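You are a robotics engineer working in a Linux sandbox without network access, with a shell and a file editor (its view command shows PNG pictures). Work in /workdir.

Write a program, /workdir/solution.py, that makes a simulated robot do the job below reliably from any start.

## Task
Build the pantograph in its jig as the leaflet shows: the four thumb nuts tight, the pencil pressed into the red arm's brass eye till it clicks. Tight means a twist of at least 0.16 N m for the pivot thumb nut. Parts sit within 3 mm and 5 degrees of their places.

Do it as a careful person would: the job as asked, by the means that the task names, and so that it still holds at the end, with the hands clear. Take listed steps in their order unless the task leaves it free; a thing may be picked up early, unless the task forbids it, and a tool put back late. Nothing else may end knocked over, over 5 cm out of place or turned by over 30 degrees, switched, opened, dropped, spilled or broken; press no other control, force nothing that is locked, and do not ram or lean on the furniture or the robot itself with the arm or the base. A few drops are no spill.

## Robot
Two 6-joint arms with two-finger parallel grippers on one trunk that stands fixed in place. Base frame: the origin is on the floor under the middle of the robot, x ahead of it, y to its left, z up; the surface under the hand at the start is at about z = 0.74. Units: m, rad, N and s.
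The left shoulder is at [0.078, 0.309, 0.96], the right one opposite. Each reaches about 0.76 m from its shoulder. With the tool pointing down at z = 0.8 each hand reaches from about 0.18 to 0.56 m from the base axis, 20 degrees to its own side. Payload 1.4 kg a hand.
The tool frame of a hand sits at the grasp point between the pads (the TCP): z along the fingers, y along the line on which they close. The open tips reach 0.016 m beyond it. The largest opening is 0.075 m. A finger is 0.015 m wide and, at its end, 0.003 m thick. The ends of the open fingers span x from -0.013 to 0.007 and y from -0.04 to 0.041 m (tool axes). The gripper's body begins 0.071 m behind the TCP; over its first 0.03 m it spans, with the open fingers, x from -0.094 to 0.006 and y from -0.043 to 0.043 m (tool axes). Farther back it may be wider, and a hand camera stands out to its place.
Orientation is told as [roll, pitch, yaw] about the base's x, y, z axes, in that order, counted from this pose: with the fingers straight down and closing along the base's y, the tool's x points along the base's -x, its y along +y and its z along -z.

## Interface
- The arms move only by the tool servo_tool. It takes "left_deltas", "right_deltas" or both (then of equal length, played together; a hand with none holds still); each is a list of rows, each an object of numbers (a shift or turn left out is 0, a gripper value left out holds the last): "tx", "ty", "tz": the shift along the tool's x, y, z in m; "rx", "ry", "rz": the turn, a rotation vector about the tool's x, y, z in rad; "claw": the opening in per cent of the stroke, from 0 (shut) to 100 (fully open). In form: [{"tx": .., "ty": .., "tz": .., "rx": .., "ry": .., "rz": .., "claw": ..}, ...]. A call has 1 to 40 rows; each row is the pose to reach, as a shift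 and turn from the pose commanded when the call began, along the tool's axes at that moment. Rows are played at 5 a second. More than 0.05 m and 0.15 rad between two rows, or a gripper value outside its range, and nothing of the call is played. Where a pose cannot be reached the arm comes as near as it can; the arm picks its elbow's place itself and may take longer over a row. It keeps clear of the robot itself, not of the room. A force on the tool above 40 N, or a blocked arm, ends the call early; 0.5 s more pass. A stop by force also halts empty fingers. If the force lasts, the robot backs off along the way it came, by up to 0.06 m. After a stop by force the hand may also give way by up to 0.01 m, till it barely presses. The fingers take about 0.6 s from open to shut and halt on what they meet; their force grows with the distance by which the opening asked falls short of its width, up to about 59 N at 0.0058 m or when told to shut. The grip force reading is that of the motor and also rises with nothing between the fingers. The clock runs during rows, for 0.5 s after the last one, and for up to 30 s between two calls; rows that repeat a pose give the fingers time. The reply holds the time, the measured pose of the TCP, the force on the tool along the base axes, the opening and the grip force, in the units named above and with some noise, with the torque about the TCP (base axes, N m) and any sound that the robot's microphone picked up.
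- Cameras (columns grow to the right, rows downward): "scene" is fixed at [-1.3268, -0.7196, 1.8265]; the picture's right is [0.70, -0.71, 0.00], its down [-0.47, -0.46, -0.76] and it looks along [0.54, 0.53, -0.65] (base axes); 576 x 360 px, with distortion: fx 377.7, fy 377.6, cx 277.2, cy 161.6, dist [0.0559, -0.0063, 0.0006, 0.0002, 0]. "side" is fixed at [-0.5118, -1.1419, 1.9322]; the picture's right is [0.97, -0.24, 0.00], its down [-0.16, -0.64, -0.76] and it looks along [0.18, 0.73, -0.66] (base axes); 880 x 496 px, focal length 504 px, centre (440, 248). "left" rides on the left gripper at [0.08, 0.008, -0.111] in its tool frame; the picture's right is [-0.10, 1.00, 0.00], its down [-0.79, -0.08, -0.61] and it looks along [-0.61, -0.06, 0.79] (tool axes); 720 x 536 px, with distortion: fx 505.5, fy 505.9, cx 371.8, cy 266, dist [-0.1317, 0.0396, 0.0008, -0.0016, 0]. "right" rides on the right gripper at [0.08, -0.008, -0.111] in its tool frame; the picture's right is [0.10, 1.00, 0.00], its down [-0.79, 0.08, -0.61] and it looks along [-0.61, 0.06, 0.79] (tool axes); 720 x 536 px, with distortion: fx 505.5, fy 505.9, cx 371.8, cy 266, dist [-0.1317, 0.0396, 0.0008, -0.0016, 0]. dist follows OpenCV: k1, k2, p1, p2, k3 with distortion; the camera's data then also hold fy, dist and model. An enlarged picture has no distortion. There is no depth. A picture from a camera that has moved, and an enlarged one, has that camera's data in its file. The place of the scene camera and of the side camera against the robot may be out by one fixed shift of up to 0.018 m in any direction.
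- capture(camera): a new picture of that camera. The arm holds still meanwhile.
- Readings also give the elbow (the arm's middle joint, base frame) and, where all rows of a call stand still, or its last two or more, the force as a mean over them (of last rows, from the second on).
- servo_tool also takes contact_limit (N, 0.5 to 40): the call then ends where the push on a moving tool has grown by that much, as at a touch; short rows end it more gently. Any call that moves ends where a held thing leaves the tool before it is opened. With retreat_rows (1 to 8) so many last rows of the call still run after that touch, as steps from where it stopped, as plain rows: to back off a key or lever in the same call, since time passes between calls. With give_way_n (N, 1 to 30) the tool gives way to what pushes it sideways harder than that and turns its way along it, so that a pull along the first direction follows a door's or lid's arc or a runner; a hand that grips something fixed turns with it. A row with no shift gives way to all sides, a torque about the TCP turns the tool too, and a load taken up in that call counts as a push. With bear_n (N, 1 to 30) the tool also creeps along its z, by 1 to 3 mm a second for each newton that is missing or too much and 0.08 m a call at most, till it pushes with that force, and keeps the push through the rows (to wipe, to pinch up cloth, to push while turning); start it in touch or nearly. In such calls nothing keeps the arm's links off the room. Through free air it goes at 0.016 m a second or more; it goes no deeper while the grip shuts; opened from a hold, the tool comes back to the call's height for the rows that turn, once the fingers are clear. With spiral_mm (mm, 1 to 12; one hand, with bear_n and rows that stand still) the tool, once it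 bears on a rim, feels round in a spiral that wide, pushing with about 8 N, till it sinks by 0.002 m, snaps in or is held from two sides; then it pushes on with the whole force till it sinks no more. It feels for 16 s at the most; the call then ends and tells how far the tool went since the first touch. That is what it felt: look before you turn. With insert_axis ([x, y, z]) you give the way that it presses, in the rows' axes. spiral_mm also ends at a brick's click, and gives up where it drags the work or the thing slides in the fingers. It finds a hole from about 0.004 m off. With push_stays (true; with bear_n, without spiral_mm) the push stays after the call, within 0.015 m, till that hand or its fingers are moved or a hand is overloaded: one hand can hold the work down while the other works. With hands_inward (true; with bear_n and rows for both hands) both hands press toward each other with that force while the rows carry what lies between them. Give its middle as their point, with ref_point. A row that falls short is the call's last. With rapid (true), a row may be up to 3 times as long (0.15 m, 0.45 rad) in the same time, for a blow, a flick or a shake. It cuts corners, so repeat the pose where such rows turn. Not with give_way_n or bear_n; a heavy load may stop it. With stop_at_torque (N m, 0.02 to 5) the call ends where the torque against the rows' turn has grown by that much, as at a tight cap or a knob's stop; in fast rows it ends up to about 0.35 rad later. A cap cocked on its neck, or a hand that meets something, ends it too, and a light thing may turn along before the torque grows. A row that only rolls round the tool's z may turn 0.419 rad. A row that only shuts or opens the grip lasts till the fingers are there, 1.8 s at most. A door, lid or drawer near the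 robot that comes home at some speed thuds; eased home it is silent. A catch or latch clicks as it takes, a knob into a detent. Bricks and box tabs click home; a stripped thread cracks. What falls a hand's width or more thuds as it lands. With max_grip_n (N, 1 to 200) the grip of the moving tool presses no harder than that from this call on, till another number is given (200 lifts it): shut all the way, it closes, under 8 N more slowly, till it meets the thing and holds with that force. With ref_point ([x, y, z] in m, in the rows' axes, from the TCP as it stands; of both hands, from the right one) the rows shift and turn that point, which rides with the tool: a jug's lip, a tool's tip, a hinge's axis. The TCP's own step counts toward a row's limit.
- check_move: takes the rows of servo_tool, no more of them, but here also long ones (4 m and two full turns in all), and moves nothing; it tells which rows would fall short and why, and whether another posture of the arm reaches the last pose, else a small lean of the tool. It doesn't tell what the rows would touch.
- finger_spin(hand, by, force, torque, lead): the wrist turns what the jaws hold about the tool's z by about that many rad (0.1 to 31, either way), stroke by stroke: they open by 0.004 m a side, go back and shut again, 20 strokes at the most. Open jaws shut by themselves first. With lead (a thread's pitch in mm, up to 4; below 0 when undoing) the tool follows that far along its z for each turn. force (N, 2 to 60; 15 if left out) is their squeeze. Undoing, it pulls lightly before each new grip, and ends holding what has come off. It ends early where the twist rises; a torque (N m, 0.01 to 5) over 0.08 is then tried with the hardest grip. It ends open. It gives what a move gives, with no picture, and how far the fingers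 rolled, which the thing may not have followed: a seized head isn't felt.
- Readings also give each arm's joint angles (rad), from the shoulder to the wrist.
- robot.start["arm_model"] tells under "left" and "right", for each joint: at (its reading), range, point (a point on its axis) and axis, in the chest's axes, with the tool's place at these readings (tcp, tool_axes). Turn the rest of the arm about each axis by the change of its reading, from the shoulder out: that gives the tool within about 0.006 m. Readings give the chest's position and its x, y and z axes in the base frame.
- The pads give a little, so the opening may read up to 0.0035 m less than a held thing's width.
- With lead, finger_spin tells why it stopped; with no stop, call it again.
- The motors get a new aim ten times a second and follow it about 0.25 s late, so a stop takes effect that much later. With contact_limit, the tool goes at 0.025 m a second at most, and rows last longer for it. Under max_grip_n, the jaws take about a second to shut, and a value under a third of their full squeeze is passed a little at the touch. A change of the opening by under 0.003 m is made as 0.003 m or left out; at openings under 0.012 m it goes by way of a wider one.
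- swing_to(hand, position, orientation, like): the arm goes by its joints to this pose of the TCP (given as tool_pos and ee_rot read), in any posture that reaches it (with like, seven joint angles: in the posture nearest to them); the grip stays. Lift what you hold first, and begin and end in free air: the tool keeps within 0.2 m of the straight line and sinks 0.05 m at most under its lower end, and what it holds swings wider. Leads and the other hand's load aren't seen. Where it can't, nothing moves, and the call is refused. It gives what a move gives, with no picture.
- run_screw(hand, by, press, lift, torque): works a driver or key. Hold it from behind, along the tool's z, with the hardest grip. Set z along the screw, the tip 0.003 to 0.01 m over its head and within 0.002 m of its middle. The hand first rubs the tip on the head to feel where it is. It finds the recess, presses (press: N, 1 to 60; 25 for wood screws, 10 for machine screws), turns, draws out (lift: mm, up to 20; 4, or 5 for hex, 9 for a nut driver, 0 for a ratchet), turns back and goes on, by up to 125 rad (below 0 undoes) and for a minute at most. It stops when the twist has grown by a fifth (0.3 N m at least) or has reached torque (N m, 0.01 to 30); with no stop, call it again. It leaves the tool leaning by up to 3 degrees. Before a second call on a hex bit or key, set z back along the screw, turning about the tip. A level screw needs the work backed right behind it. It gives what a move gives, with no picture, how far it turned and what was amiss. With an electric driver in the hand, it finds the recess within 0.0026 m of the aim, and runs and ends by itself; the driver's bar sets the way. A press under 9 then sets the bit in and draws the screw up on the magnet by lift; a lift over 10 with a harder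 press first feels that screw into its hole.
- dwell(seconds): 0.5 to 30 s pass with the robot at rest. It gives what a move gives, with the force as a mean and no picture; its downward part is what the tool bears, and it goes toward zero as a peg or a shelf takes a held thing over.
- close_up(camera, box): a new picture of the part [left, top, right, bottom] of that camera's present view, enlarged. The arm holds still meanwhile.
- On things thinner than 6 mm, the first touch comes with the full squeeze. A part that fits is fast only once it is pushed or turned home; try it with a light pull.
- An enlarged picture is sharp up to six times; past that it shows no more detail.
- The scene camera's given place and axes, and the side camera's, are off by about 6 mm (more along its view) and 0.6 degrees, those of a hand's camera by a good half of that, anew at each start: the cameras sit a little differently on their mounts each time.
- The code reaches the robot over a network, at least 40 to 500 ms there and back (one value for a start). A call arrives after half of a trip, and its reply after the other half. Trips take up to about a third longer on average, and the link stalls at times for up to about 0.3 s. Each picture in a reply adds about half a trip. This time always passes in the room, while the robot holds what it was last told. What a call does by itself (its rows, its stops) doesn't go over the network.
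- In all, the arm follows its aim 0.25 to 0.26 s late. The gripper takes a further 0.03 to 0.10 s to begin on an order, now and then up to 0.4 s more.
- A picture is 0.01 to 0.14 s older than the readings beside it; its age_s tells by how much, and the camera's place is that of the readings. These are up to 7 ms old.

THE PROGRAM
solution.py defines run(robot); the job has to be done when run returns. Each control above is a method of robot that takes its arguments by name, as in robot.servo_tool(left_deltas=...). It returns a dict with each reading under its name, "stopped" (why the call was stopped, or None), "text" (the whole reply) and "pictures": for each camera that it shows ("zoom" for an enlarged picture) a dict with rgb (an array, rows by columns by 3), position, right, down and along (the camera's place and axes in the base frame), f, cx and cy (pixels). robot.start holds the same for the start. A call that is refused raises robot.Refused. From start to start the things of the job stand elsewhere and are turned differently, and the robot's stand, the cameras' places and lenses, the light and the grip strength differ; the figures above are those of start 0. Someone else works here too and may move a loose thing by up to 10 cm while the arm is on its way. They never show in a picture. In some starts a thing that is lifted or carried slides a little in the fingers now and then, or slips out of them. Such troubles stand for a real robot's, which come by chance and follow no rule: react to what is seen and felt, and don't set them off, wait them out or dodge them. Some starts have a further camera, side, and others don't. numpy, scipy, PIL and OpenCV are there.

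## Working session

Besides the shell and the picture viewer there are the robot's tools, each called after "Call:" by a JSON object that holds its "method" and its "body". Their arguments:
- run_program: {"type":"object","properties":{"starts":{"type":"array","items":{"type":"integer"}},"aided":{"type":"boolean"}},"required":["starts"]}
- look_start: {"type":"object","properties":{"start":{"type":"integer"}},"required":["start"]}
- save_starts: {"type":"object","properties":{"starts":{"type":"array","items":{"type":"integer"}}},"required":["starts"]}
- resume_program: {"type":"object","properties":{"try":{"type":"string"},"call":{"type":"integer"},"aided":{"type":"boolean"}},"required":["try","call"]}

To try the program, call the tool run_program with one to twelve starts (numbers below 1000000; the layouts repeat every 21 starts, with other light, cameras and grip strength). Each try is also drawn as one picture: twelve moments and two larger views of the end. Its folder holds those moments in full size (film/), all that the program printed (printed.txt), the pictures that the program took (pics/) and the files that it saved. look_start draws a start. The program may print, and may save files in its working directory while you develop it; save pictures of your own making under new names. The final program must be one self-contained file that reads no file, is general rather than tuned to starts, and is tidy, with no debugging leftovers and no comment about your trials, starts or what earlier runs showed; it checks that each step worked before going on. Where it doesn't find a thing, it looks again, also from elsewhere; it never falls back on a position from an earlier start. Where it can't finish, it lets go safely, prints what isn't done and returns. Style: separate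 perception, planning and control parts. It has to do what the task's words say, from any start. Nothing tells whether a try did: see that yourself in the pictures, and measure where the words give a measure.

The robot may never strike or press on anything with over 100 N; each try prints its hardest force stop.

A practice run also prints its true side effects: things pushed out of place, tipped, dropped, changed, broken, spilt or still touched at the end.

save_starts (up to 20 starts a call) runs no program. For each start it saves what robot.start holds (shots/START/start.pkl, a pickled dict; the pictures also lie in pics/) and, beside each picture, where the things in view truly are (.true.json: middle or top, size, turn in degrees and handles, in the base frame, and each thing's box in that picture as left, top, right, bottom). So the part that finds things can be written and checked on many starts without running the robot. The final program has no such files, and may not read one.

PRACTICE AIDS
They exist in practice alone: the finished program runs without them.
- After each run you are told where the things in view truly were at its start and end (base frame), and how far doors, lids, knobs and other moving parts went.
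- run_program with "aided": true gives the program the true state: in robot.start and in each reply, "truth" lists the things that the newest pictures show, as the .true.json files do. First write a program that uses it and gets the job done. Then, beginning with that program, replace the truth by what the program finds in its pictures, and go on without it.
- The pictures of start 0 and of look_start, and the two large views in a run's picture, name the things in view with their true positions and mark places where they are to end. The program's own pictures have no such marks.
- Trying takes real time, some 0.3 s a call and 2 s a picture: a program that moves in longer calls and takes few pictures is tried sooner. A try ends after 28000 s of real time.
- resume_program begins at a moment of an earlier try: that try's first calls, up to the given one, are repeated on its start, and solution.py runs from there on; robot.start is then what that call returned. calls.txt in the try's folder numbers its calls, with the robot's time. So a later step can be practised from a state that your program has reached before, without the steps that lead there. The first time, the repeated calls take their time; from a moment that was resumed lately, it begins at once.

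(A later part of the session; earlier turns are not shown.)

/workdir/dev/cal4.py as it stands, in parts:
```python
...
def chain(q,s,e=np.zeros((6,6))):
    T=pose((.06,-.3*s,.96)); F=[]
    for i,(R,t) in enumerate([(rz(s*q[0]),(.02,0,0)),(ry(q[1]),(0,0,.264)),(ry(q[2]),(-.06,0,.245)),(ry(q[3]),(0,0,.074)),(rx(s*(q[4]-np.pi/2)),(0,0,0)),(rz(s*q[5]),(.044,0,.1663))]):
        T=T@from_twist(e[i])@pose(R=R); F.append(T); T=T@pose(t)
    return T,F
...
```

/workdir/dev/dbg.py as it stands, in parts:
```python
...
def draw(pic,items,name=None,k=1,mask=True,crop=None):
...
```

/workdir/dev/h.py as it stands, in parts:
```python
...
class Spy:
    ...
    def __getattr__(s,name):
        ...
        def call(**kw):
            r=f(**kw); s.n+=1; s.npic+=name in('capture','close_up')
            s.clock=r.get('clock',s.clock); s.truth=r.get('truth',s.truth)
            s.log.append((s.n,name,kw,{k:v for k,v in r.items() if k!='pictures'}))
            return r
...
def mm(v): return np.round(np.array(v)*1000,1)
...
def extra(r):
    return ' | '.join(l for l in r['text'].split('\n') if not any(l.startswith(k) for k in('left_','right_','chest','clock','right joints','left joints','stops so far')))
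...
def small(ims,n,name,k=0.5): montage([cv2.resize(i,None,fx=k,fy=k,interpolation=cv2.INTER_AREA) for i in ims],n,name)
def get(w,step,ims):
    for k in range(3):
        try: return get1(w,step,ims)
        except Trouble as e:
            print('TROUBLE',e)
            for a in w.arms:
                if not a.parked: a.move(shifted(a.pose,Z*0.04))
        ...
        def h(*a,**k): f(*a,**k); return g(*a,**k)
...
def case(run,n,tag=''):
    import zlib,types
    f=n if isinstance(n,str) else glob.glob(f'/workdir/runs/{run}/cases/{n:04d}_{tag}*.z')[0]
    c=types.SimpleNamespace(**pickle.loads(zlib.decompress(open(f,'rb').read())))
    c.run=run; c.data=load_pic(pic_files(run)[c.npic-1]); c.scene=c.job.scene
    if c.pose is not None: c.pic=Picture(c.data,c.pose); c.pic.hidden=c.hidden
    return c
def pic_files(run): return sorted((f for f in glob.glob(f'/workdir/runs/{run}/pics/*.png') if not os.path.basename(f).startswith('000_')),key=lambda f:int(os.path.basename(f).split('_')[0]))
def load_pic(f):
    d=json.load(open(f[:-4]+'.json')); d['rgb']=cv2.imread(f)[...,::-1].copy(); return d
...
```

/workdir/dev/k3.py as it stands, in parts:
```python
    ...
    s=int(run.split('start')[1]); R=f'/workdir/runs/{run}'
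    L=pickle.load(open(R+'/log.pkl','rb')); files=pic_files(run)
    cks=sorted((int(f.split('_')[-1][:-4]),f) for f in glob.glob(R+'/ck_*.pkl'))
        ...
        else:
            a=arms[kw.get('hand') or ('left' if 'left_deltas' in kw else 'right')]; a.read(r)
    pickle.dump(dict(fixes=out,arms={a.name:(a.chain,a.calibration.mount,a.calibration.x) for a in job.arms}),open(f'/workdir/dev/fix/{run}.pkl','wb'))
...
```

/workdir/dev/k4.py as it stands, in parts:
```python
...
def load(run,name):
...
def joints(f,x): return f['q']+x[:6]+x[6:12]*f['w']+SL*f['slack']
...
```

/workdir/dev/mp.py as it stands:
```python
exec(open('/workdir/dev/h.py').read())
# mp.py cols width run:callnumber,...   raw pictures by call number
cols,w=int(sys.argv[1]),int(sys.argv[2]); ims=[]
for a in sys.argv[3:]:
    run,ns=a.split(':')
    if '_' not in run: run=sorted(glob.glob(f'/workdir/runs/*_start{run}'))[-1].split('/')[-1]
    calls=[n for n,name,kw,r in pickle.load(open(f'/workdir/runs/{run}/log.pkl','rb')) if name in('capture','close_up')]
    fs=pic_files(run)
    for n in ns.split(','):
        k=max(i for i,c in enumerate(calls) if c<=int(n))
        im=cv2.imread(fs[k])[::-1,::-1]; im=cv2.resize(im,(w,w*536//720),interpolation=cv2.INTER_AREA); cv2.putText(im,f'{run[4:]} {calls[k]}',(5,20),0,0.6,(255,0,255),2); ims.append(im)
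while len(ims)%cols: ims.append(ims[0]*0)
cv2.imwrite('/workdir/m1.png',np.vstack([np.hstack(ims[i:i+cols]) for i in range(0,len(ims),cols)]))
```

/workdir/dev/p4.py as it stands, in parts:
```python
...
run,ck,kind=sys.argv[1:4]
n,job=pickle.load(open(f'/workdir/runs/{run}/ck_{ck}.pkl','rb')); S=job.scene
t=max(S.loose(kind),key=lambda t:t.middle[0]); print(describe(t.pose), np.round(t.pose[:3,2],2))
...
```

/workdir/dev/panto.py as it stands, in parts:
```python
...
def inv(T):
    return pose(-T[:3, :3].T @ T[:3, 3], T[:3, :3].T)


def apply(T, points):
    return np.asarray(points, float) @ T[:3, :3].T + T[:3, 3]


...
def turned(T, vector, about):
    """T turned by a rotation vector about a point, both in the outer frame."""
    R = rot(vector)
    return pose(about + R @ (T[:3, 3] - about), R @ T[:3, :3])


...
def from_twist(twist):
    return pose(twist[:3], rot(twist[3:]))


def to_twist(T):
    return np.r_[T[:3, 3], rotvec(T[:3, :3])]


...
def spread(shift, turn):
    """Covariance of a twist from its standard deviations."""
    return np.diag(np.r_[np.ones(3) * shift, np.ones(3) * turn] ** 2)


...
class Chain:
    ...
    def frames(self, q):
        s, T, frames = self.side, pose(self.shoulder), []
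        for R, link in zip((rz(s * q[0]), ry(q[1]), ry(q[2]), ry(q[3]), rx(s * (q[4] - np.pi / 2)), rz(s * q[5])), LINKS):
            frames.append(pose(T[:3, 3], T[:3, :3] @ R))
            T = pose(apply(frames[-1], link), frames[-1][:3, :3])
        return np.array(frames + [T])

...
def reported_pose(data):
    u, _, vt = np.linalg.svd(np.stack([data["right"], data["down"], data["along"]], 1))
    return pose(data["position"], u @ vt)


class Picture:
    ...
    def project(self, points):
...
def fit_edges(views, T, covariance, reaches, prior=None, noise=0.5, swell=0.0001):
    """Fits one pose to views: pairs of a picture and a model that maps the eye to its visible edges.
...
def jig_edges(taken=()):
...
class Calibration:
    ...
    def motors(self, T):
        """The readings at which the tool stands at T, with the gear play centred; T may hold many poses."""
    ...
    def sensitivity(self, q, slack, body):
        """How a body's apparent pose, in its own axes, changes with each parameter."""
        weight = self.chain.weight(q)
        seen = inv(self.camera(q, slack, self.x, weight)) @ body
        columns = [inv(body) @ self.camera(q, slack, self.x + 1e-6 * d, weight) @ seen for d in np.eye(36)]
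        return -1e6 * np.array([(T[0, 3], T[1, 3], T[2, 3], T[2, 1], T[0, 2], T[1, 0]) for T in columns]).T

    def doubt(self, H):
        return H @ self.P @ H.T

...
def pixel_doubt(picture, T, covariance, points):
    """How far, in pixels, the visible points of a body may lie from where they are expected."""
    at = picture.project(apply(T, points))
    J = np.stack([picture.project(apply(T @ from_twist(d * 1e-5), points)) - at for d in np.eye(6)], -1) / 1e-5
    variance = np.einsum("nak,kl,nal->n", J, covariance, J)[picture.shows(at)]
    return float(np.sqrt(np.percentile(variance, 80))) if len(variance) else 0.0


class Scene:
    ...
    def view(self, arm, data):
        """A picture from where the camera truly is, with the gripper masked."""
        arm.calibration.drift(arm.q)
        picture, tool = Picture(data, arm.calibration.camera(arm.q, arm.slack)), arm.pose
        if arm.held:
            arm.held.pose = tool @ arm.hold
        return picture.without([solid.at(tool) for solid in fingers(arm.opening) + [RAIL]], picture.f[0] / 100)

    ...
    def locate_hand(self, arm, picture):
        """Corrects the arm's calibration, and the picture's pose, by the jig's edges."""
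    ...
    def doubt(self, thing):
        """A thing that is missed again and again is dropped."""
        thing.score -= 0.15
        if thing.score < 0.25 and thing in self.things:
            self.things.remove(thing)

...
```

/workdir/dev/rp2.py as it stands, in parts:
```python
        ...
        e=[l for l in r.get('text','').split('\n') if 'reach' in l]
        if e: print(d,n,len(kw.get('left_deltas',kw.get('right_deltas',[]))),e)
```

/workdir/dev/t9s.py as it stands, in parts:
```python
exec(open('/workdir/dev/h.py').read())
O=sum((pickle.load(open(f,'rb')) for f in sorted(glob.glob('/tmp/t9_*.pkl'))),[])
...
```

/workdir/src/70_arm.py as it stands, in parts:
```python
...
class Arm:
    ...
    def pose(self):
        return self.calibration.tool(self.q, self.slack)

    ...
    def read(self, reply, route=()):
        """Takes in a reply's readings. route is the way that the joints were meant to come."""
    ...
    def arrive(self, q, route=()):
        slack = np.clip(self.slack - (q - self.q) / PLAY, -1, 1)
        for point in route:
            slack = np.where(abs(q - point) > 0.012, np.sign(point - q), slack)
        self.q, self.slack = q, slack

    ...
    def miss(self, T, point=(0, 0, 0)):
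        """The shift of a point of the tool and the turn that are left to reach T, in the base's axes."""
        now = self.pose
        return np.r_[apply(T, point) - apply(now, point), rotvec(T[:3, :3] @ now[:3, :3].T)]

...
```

View /workdir/m1.png

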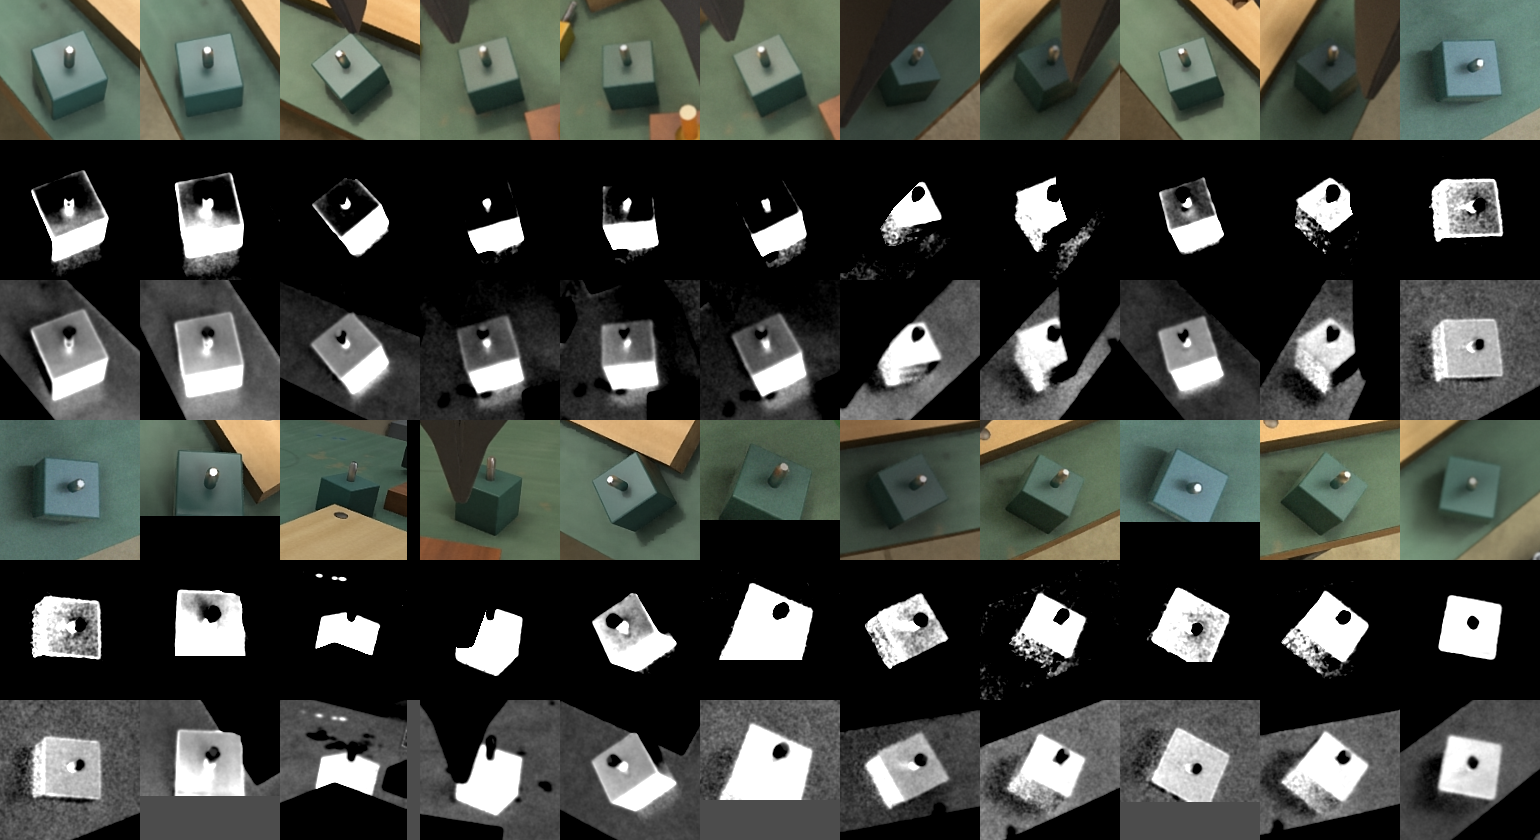

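```bash
cd /workdir; python dev/mp.py 3 520 047_start44:127,131,135,144 047_start48:142,146,175,179 047_start38:189
```

```text
(no output)
```

View /workdir/m1.png

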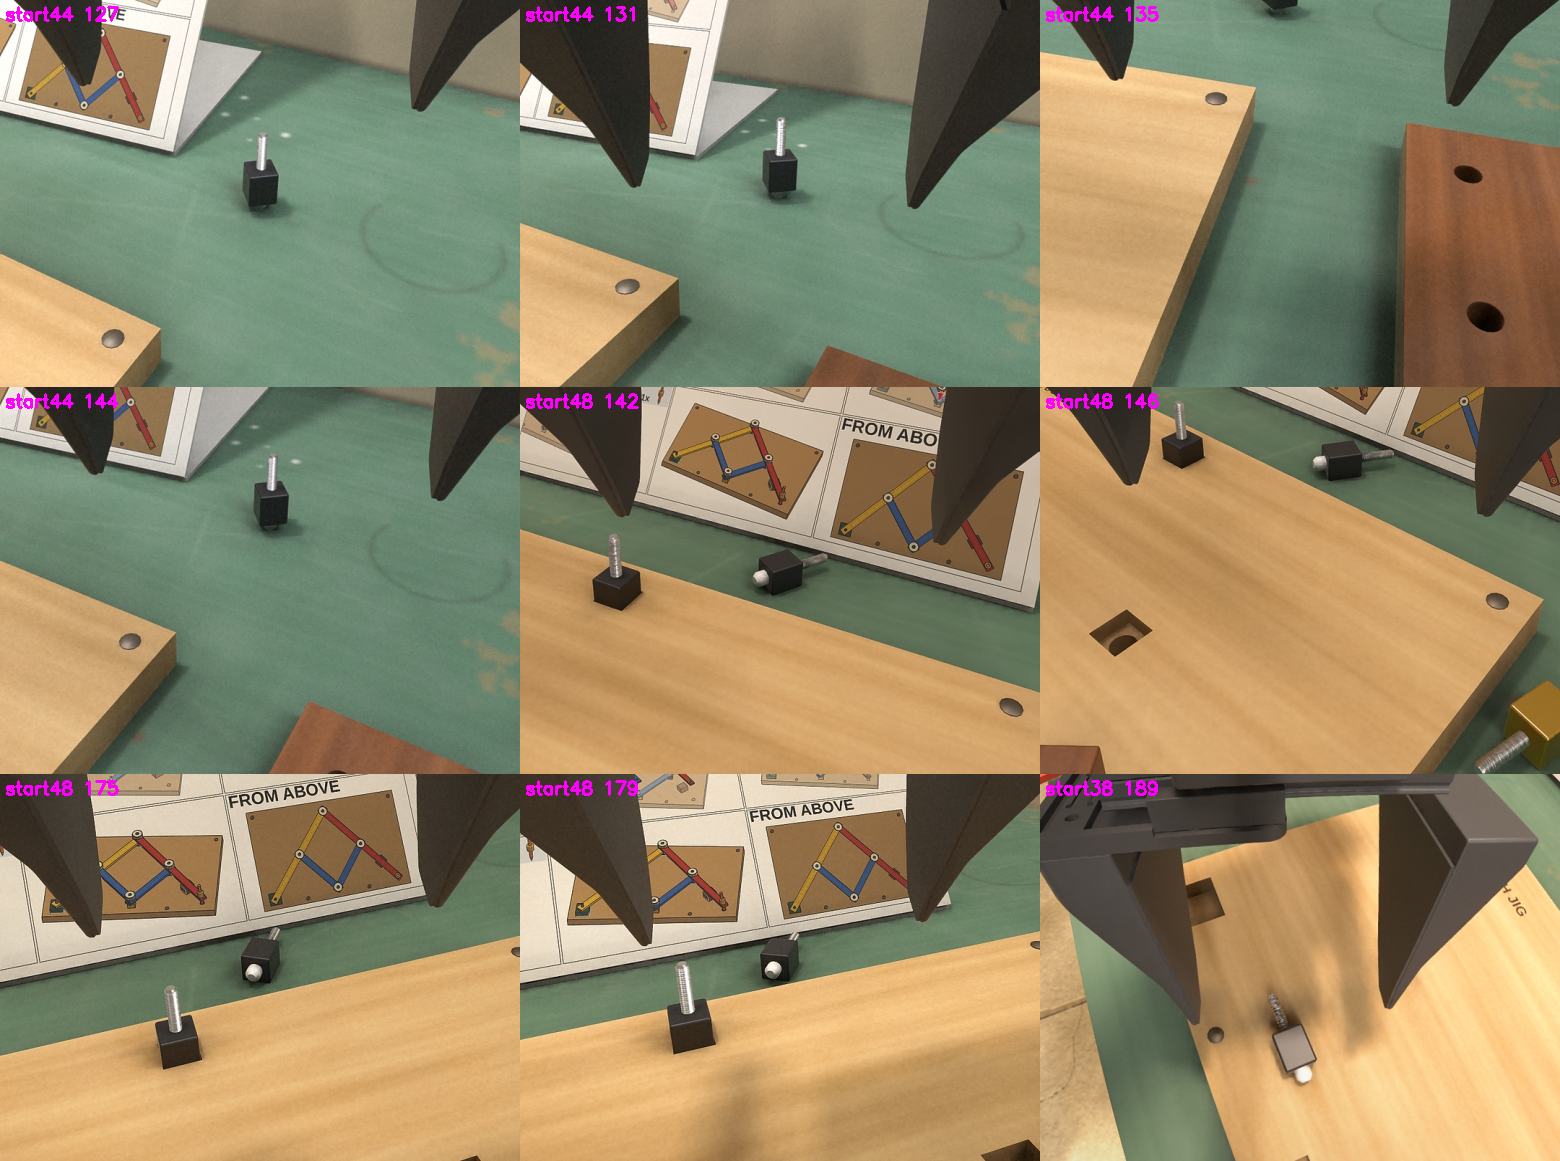

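```bash
cd /workdir; cat > dev/k5.py <<'E'
"""Replays jig fixes from a checkpoint: k5.py run ck last"""
exec(open('/workdir/dev/h.py').read())
run,ck,last=sys.argv[1],int(sys.argv[2]),int(sys.argv[3]); R=f'/workdir/runs/{run}'
L=pickle.load(open(R+'/log.pkl','rb')); files=pic_files(run)
n0,job=pickle.load(open(R+f'/ck_{ck}.pkl','rb')); S=job.scene; arms={a.name:a for a in job.arms}; p=0; ims=[]
for n,name,kw,r in L:
    p+=name in('capture','close_up')
    if not ck<n<=last: continue
    if name in('capture','close_up'):
        a=arms[kw['camera']]
        if name!='capture': print(n,kw); continue
        d=load_pic(files[p-1]); a.arrive(a.chain.joints(reported_pose(d)@inv(a.calibration.mount)))
        pic=S.view(a,d); cam=pic.pose.copy(); c=a.calibration; E=jig_edges([t.seat for t in S.things]); before=pic.project(apply(S.jig,E.point))
        H=c.sensitivity(a.q,a.slack,S.jig); cov=c.doubt(H)+spread(0.0001,0.0003); pd=pixel_doubt(pic,S.jig,cov,E.point)
        ok=S.locate_hand(a,pic); f=c.last_fix; miss=to_twist(inv(S.jig)@f.pose)
        print(n,a.name,ok,f'doubt {pd:.1f}',ok and f'sup {f.support:.2f} n {f.count} chi {np.sqrt(miss@np.linalg.solve(cov,miss)):.1f} cam moved {mm(to_twist(inv(cam)@pic.pose))}')
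        im=draw(pic,[(apply(S.jig,E.point),(0,0,255)),(apply(pic.pose@inv(cam)@S.jig,E.point),(255,0,0))]); cv2.putText(im,str(n),(5,25),0,.8,(255,0,255),2); ims.append(im)
    else:
        a=arms[kw.get('hand') or ('left' if 'left_deltas' in kw else 'right')]; a.read(r)
small(ims[-9:],3,'/workdir/m1.png',0.72)
E
python dev/k5.py 047_start44 122 146
```

```text
126 right True doubt 3.2 sup 1.00 n 43 chi 0.5 cam moved [ 0.4 -0.   0.1 -0.  -0.1  0.6]
127 {'camera': 'right', 'box': [178, 2, 557, 284]}
130 right False doubt 3.7 False
131 {'camera': 'right', 'box': [140, 47, 597, 388]}
134 right False doubt 3.9 False
135 {'camera': 'right', 'box': [175, 0, 551, 279]}
137 right True doubt 6.6 sup 0.94 n 33 chi 1.9 cam moved [ 0.1  1.6  0.9 -1.7 -1.2  3.1]
139 right True doubt 3.5 sup 1.00 n 45 chi 2.4 cam moved [-0.8 -2.4 -1.2  2.  -0.8 -0.5]
140 {'camera': 'right', 'box': [181, 68, 562, 352]}
143 right False doubt 3.0 False
144 {'camera': 'right', 'box': [193, 8, 564, 284]}
146 right True doubt 5.4 sup 1.00 n 34 chi 1.4 cam moved [-0.2  0.8  0.5 -1.5 -1.1  2.2]
```

View /workdir/m1.png

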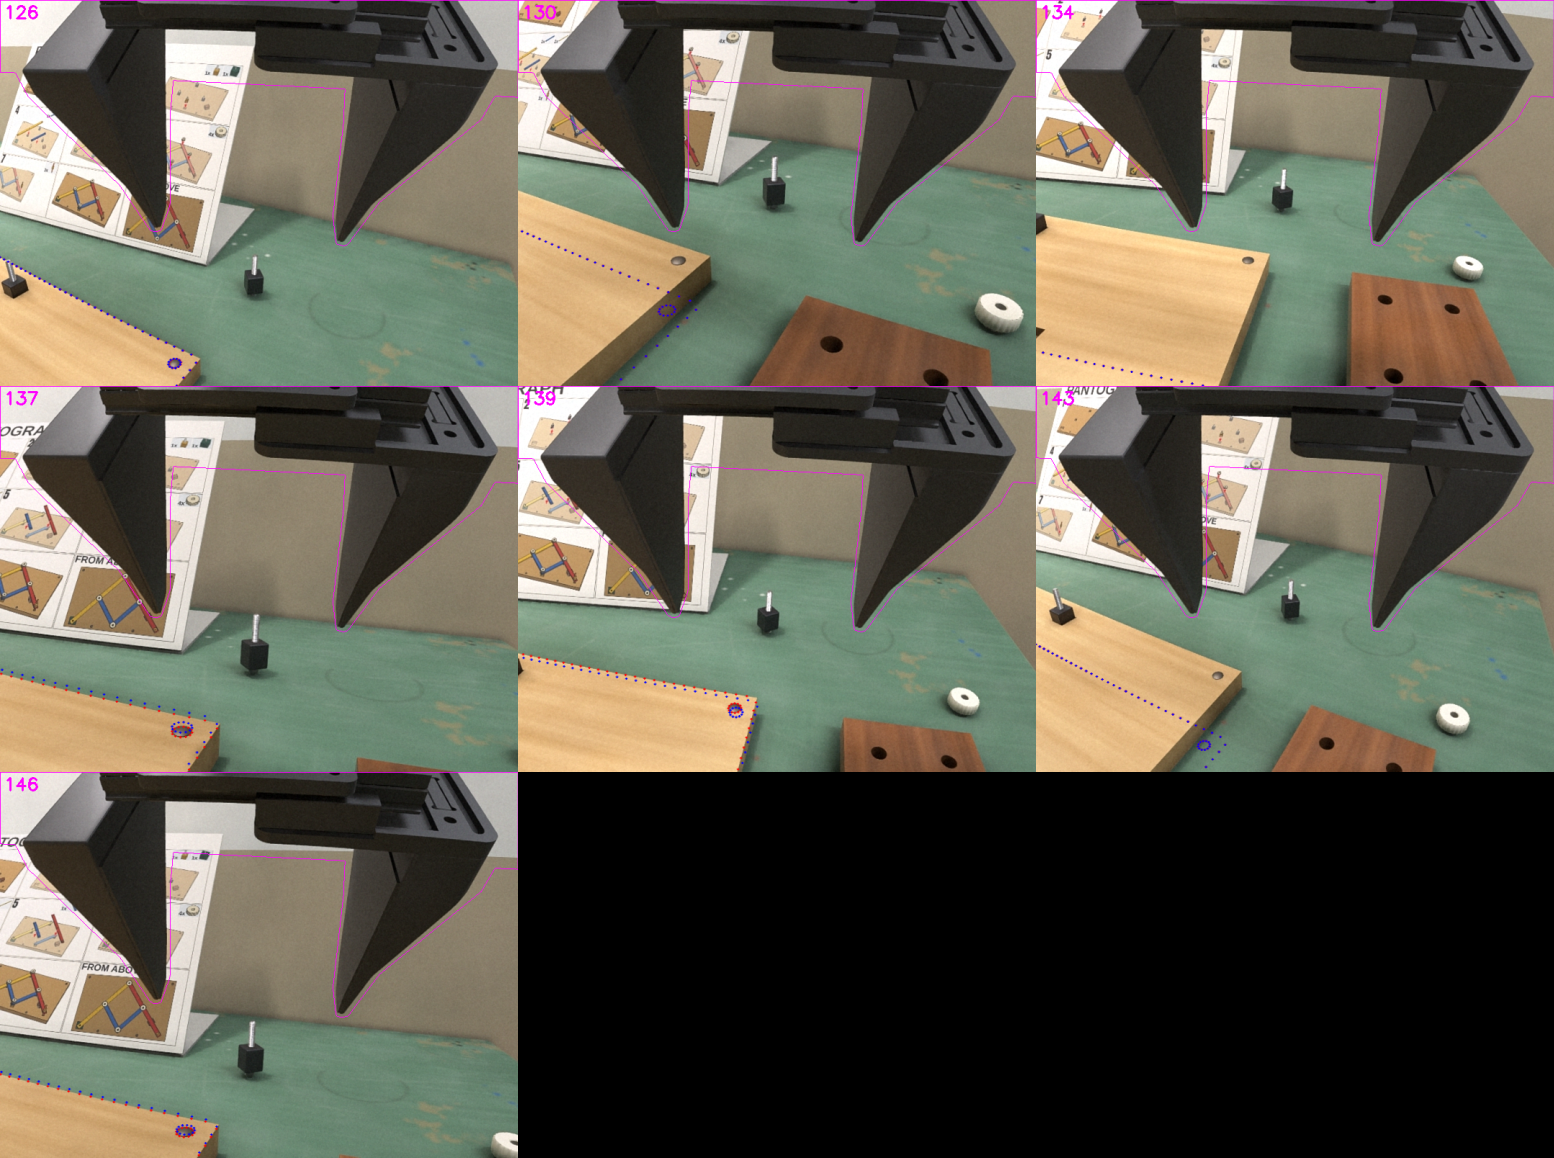

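```bash
cd /workdir; python - <<'E'
exec(open('/workdir/dev/h.py').read())
np.set_printoptions(precision=3)
run='047_start44'; L=pickle.load(open(f'runs/{run}/log.pkl','rb')); files=pic_files(run); p=0
n0,job=pickle.load(open(f'runs/{run}/ck_122.pkl','rb')); a=job.arms[0]
for n,name,kw,r in L:
    p+=name in('capture','close_up')
    if not 123<n<146: continue
    if name in('capture','close_up'):
        d=load_pic(files[p-1]); print(n,name,a.chain.joints(reported_pose(d)@inv(a.calibration.mount)),d.get('age_s'),r.get('clock'))
    else: print(n,name,len(kw.get('right_deltas',[])),np.delete(r['right_joint angles'],2),r['clock'],extra(r))
E
```

```text
124 swing_to 0 [-0.595 -0.014  1.557  1.356  1.573  0.005] 285.8 
125 servo_tool 19 [ 0.25   0.946  0.623  1.148  1.506 -0.068] 290.4 
126 capture [ 0.249  0.949  0.627  1.15   1.505 -0.069] 0.021 None
127 close_up [ 0.249  0.948  0.629  1.149  1.505 -0.069] 0.039 None
128 servo_tool 9 [ 0.246  1.059  0.4    1.463  1.51  -0.068] 296.1 
129 servo_tool 8 [ 0.257  1.124  0.667  0.918  1.504 -0.044] 299.7 
130 capture [ 0.255  1.128  0.658  0.917  1.504 -0.044] 0.023 None
131 close_up [ 0.256  1.128  0.658  0.917  1.504 -0.044] 0.041 None
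132 servo_tool 8 [ 0.251  1.269  0.459  1.21   1.51  -0.045] 305.7 
133 servo_tool 8 [0.417 0.785 1.021 0.82  1.758 0.33 ] 309.5 
134 capture [0.416 0.776 1.014 0.812 1.757 0.331] 0.043 None
135 close_up [0.416 0.787 1.022 0.813 1.757 0.331] 0.052 None
136 servo_tool 8 [0.353 0.92  1.236 0.312 1.698 0.178] 314.1 
137 capture [0.352 0.922 1.232 0.31  1.697 0.176] 0.029 None
138 servo_tool 11 [0.396 0.997 0.658 1.154 1.726 0.33 ] 320.0 
139 capture [0.395 0.999 0.657 1.155 1.725 0.329] 0.021 None
140 close_up [0.395 0.999 0.656 1.156 1.725 0.329] 0.037 None
141 servo_tool 8 [0.391 1.075 0.463 1.442 1.726 0.328] 326.5 
142 servo_tool 7 [ 0.239  0.88   0.742  1.091  1.513 -0.066] 330.1 
143 capture [ 0.238  0.882  0.743  1.096  1.512 -0.07 ] 0.024 None
144 close_up [ 0.238  0.882  0.743  1.096  1.512 -0.07 ] 0.043 None
145 servo_tool 11 [0.36  0.784 1.421 0.234 1.703 0.182] 336.3 
```

```bash
cd /workdir; cat > dev/k6.py <<'E'
exec(open('/workdir/dev/h.py').read())
np.set_printoptions(precision=3)
run='047_start44'; L=pickle.load(open(f'runs/{run}/log.pkl','rb')); files=pic_files(run)
calls=[n for n,name,kw,r in L if name in('capture','close_up')]
n0,job=pickle.load(open(f'runs/{run}/ck_122.pkl','rb')); a=job.arms[0]; S=job.scene; E=jig_edges(['far','left']); ims=[]
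for n in (126,130,134,143):
    d=load_pic(files[calls.index(n)]); a.arrive(a.chain.joints(reported_pose(d)@inv(a.calibration.mount))); pic=S.view(a,d); best=None
    for dp in np.arange(-0.05,0.4,0.03):
        for piv in (0,1,2):
            T=turned(S.jig,-pic.pose[:3,0]*dp*-1,[pic.eye,a.pose[:3,3],a.chain.frames(a.q)[3][:3,3]][piv])
            for sg in (1,-1):
                T=turned(S.jig,pic.pose[:3,0]*dp*sg,[pic.eye,a.pose[:3,3],a.chain.frames(a.q)[3][:3,3]][piv])
                f=fit_edges([(pic,lambda e:E)],T,spread(0.02,0.05),(20,12,8,5,3,2))
                if best is None or f.support*f.count>best.support*best.count: best=f
    cam=S.jig@inv(best.pose)@pic.pose; c=a.calibration
    tool=cam@inv(c.mount@from_twist(c.x[24:30]))
    print(n,round(best.support,2),best.count,'read',a.q,'true',c.motors(tool),'tcp off',mm(tool[:3,3]-a.pose[:3,3]))
    ims.append(draw(pic,[(apply(best.pose,E.point),(0,0,255))]))
small(ims,2,'m1.png',0.8)
for n,name,kw,r in L:
    if n in (129,133): print(r['text'])
E
python dev/k6.py; sed -n 122,146p runs/047_start44/calls.txt | cut -c1-150
```

```text
126 1.0 46 read [ 0.249  0.949  0.627  1.15   1.505 -0.069] true [ 0.255  1.126  0.267  1.356  1.522 -0.054] tcp off [3.9 3.5 2. ]
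130 1.0 49 read [ 0.255  1.128  0.658  0.917  1.504 -0.044] true [ 0.259  1.062  0.849  0.839  1.52  -0.036] tcp off [-18.9  -1.5 -20.3]
134 0.46 84 read [0.416 0.776 1.014 0.812 1.757 0.331] true [0.43  0.841 0.801 1.315 1.703 0.379] tcp off [-75.1  -4.1   0. ]
143 0.93 67 read [ 0.238  0.882  0.743  1.096  1.512 -0.07 ] true [ 0.222  0.907  0.787  1.155  1.487 -0.088] tcp off [-21.   -9.5 -31.1]
clock: 299.7
left_tool_pos: [0.2867, 0.4607, 1.0481]
left_ee_rot: [0.007, -0.252, 0.609]
left_contact_force: [0.8, 0.5, -0.9]
left_mean force: [0.22, 0.07, -0.85]
left_ft_torque: [0.0, -0.04, -0.03]
left_opening: 0.0183
left_finger_force: 0.0
left_joint angles: [-0.613, -0.009, 0.0, 1.548, 1.351, 1.578, -0.002]
left_elbow: [0.075, 0.3101, 1.224]
right_tool_pos: [0.6101, -0.1463, 0.8425]
right_ee_rot: [0.046, -0.434, 0.304]
right_contact_force: [-6.9, -1.7, -0.4]
right_mean force: [-3.44, -1.2, -0.04]
right_ft_torque: [-0.05, 0.02, 0.01]
right_opening: 0.075
right_finger_force: 0.1
right_joint angles: [0.257, 1.124, 0.0, 0.667, 0.918, 1.504, -0.044]
right_elbow: [0.3099, -0.2342, 1.074]
right joints allow a turn about the tool's z of: [2.094, -2.094]
chest position: [-0.0002, 0.0001, 0.9602]
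chest axes: [[1.0, 0.0, 0.0], [0.0, 1.0, 0.0], [0.0, 0.0, 1.0]]
clock: 309.5
left_tool_pos: [0.2866, 0.4611, 1.0489]
left_ee_rot: [0.007, -0.253, 0.611]
left_contact_force: [0.2, 0.0, -0.6]
left_mean force: [0.73, -0.07, -1.0]
left_ft_torque: [-0.02, -0.07, -0.04]
left_opening: 0.0183
left_finger_force: 0.0
left_joint angles: [-0.614, -0.009, 0.0, 1.545, 1.353, 1.578, -0.002]
left_elbow: [0.0739, 0.3101, 1.224]
right_tool_pos: [0.5618, -0.0963, 0.9182]
right_ee_rot: [0.009, -0.545, 0.035]
right_contact_force: [-5.4, -2.5, -1.8]
right_mean force: [1.19, 0.4, -0.29]
right_ft_torque: [0.01, -0.04, 0.05]
right_opening: 0.075
right_finger_force: 0.1
right_joint angles: [0.417, 0.785, 0.0, 1.021, 0.82, 1.758, 0.33]
right_elbow: [0.2492, -0.216, 1.147]
right joints allow a turn about the tool's z of: [1.745, -2.443]
chest position: [-0.0002, 0.0001, 0.9602]
chest axes: [[1.0, 0.0, 0.0], [0.0, 1.0, 0.0], [0.0, 0.0, 1.0]]
122 278.2 s capture
123 284.9 s servo_tool
124 285.8 s swing_to
125 290.4 s servo_tool
126 290.7 s capture
127 291.1 s close_up
128 296.1 s servo_tool
129 299.7 s servo_tool
130 299.9 s capture
131 300.4 s close_up
132 305.7 s servo_tool
133 309.5 s servo_tool
134 309.8 s capture
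135 310.2 s close_up
136 314.1 s servo_tool
137 314.4 s capture
138 320.0 s servo_tool
139 320.3 s capture
140 320.7 s close_up
141 326.5 s servo_tool
142 330.1 s servo_tool
143 330.4 s capture
144 330.8 s close_up
145 336.3 s servo_tool
146 336.5 s capture
```

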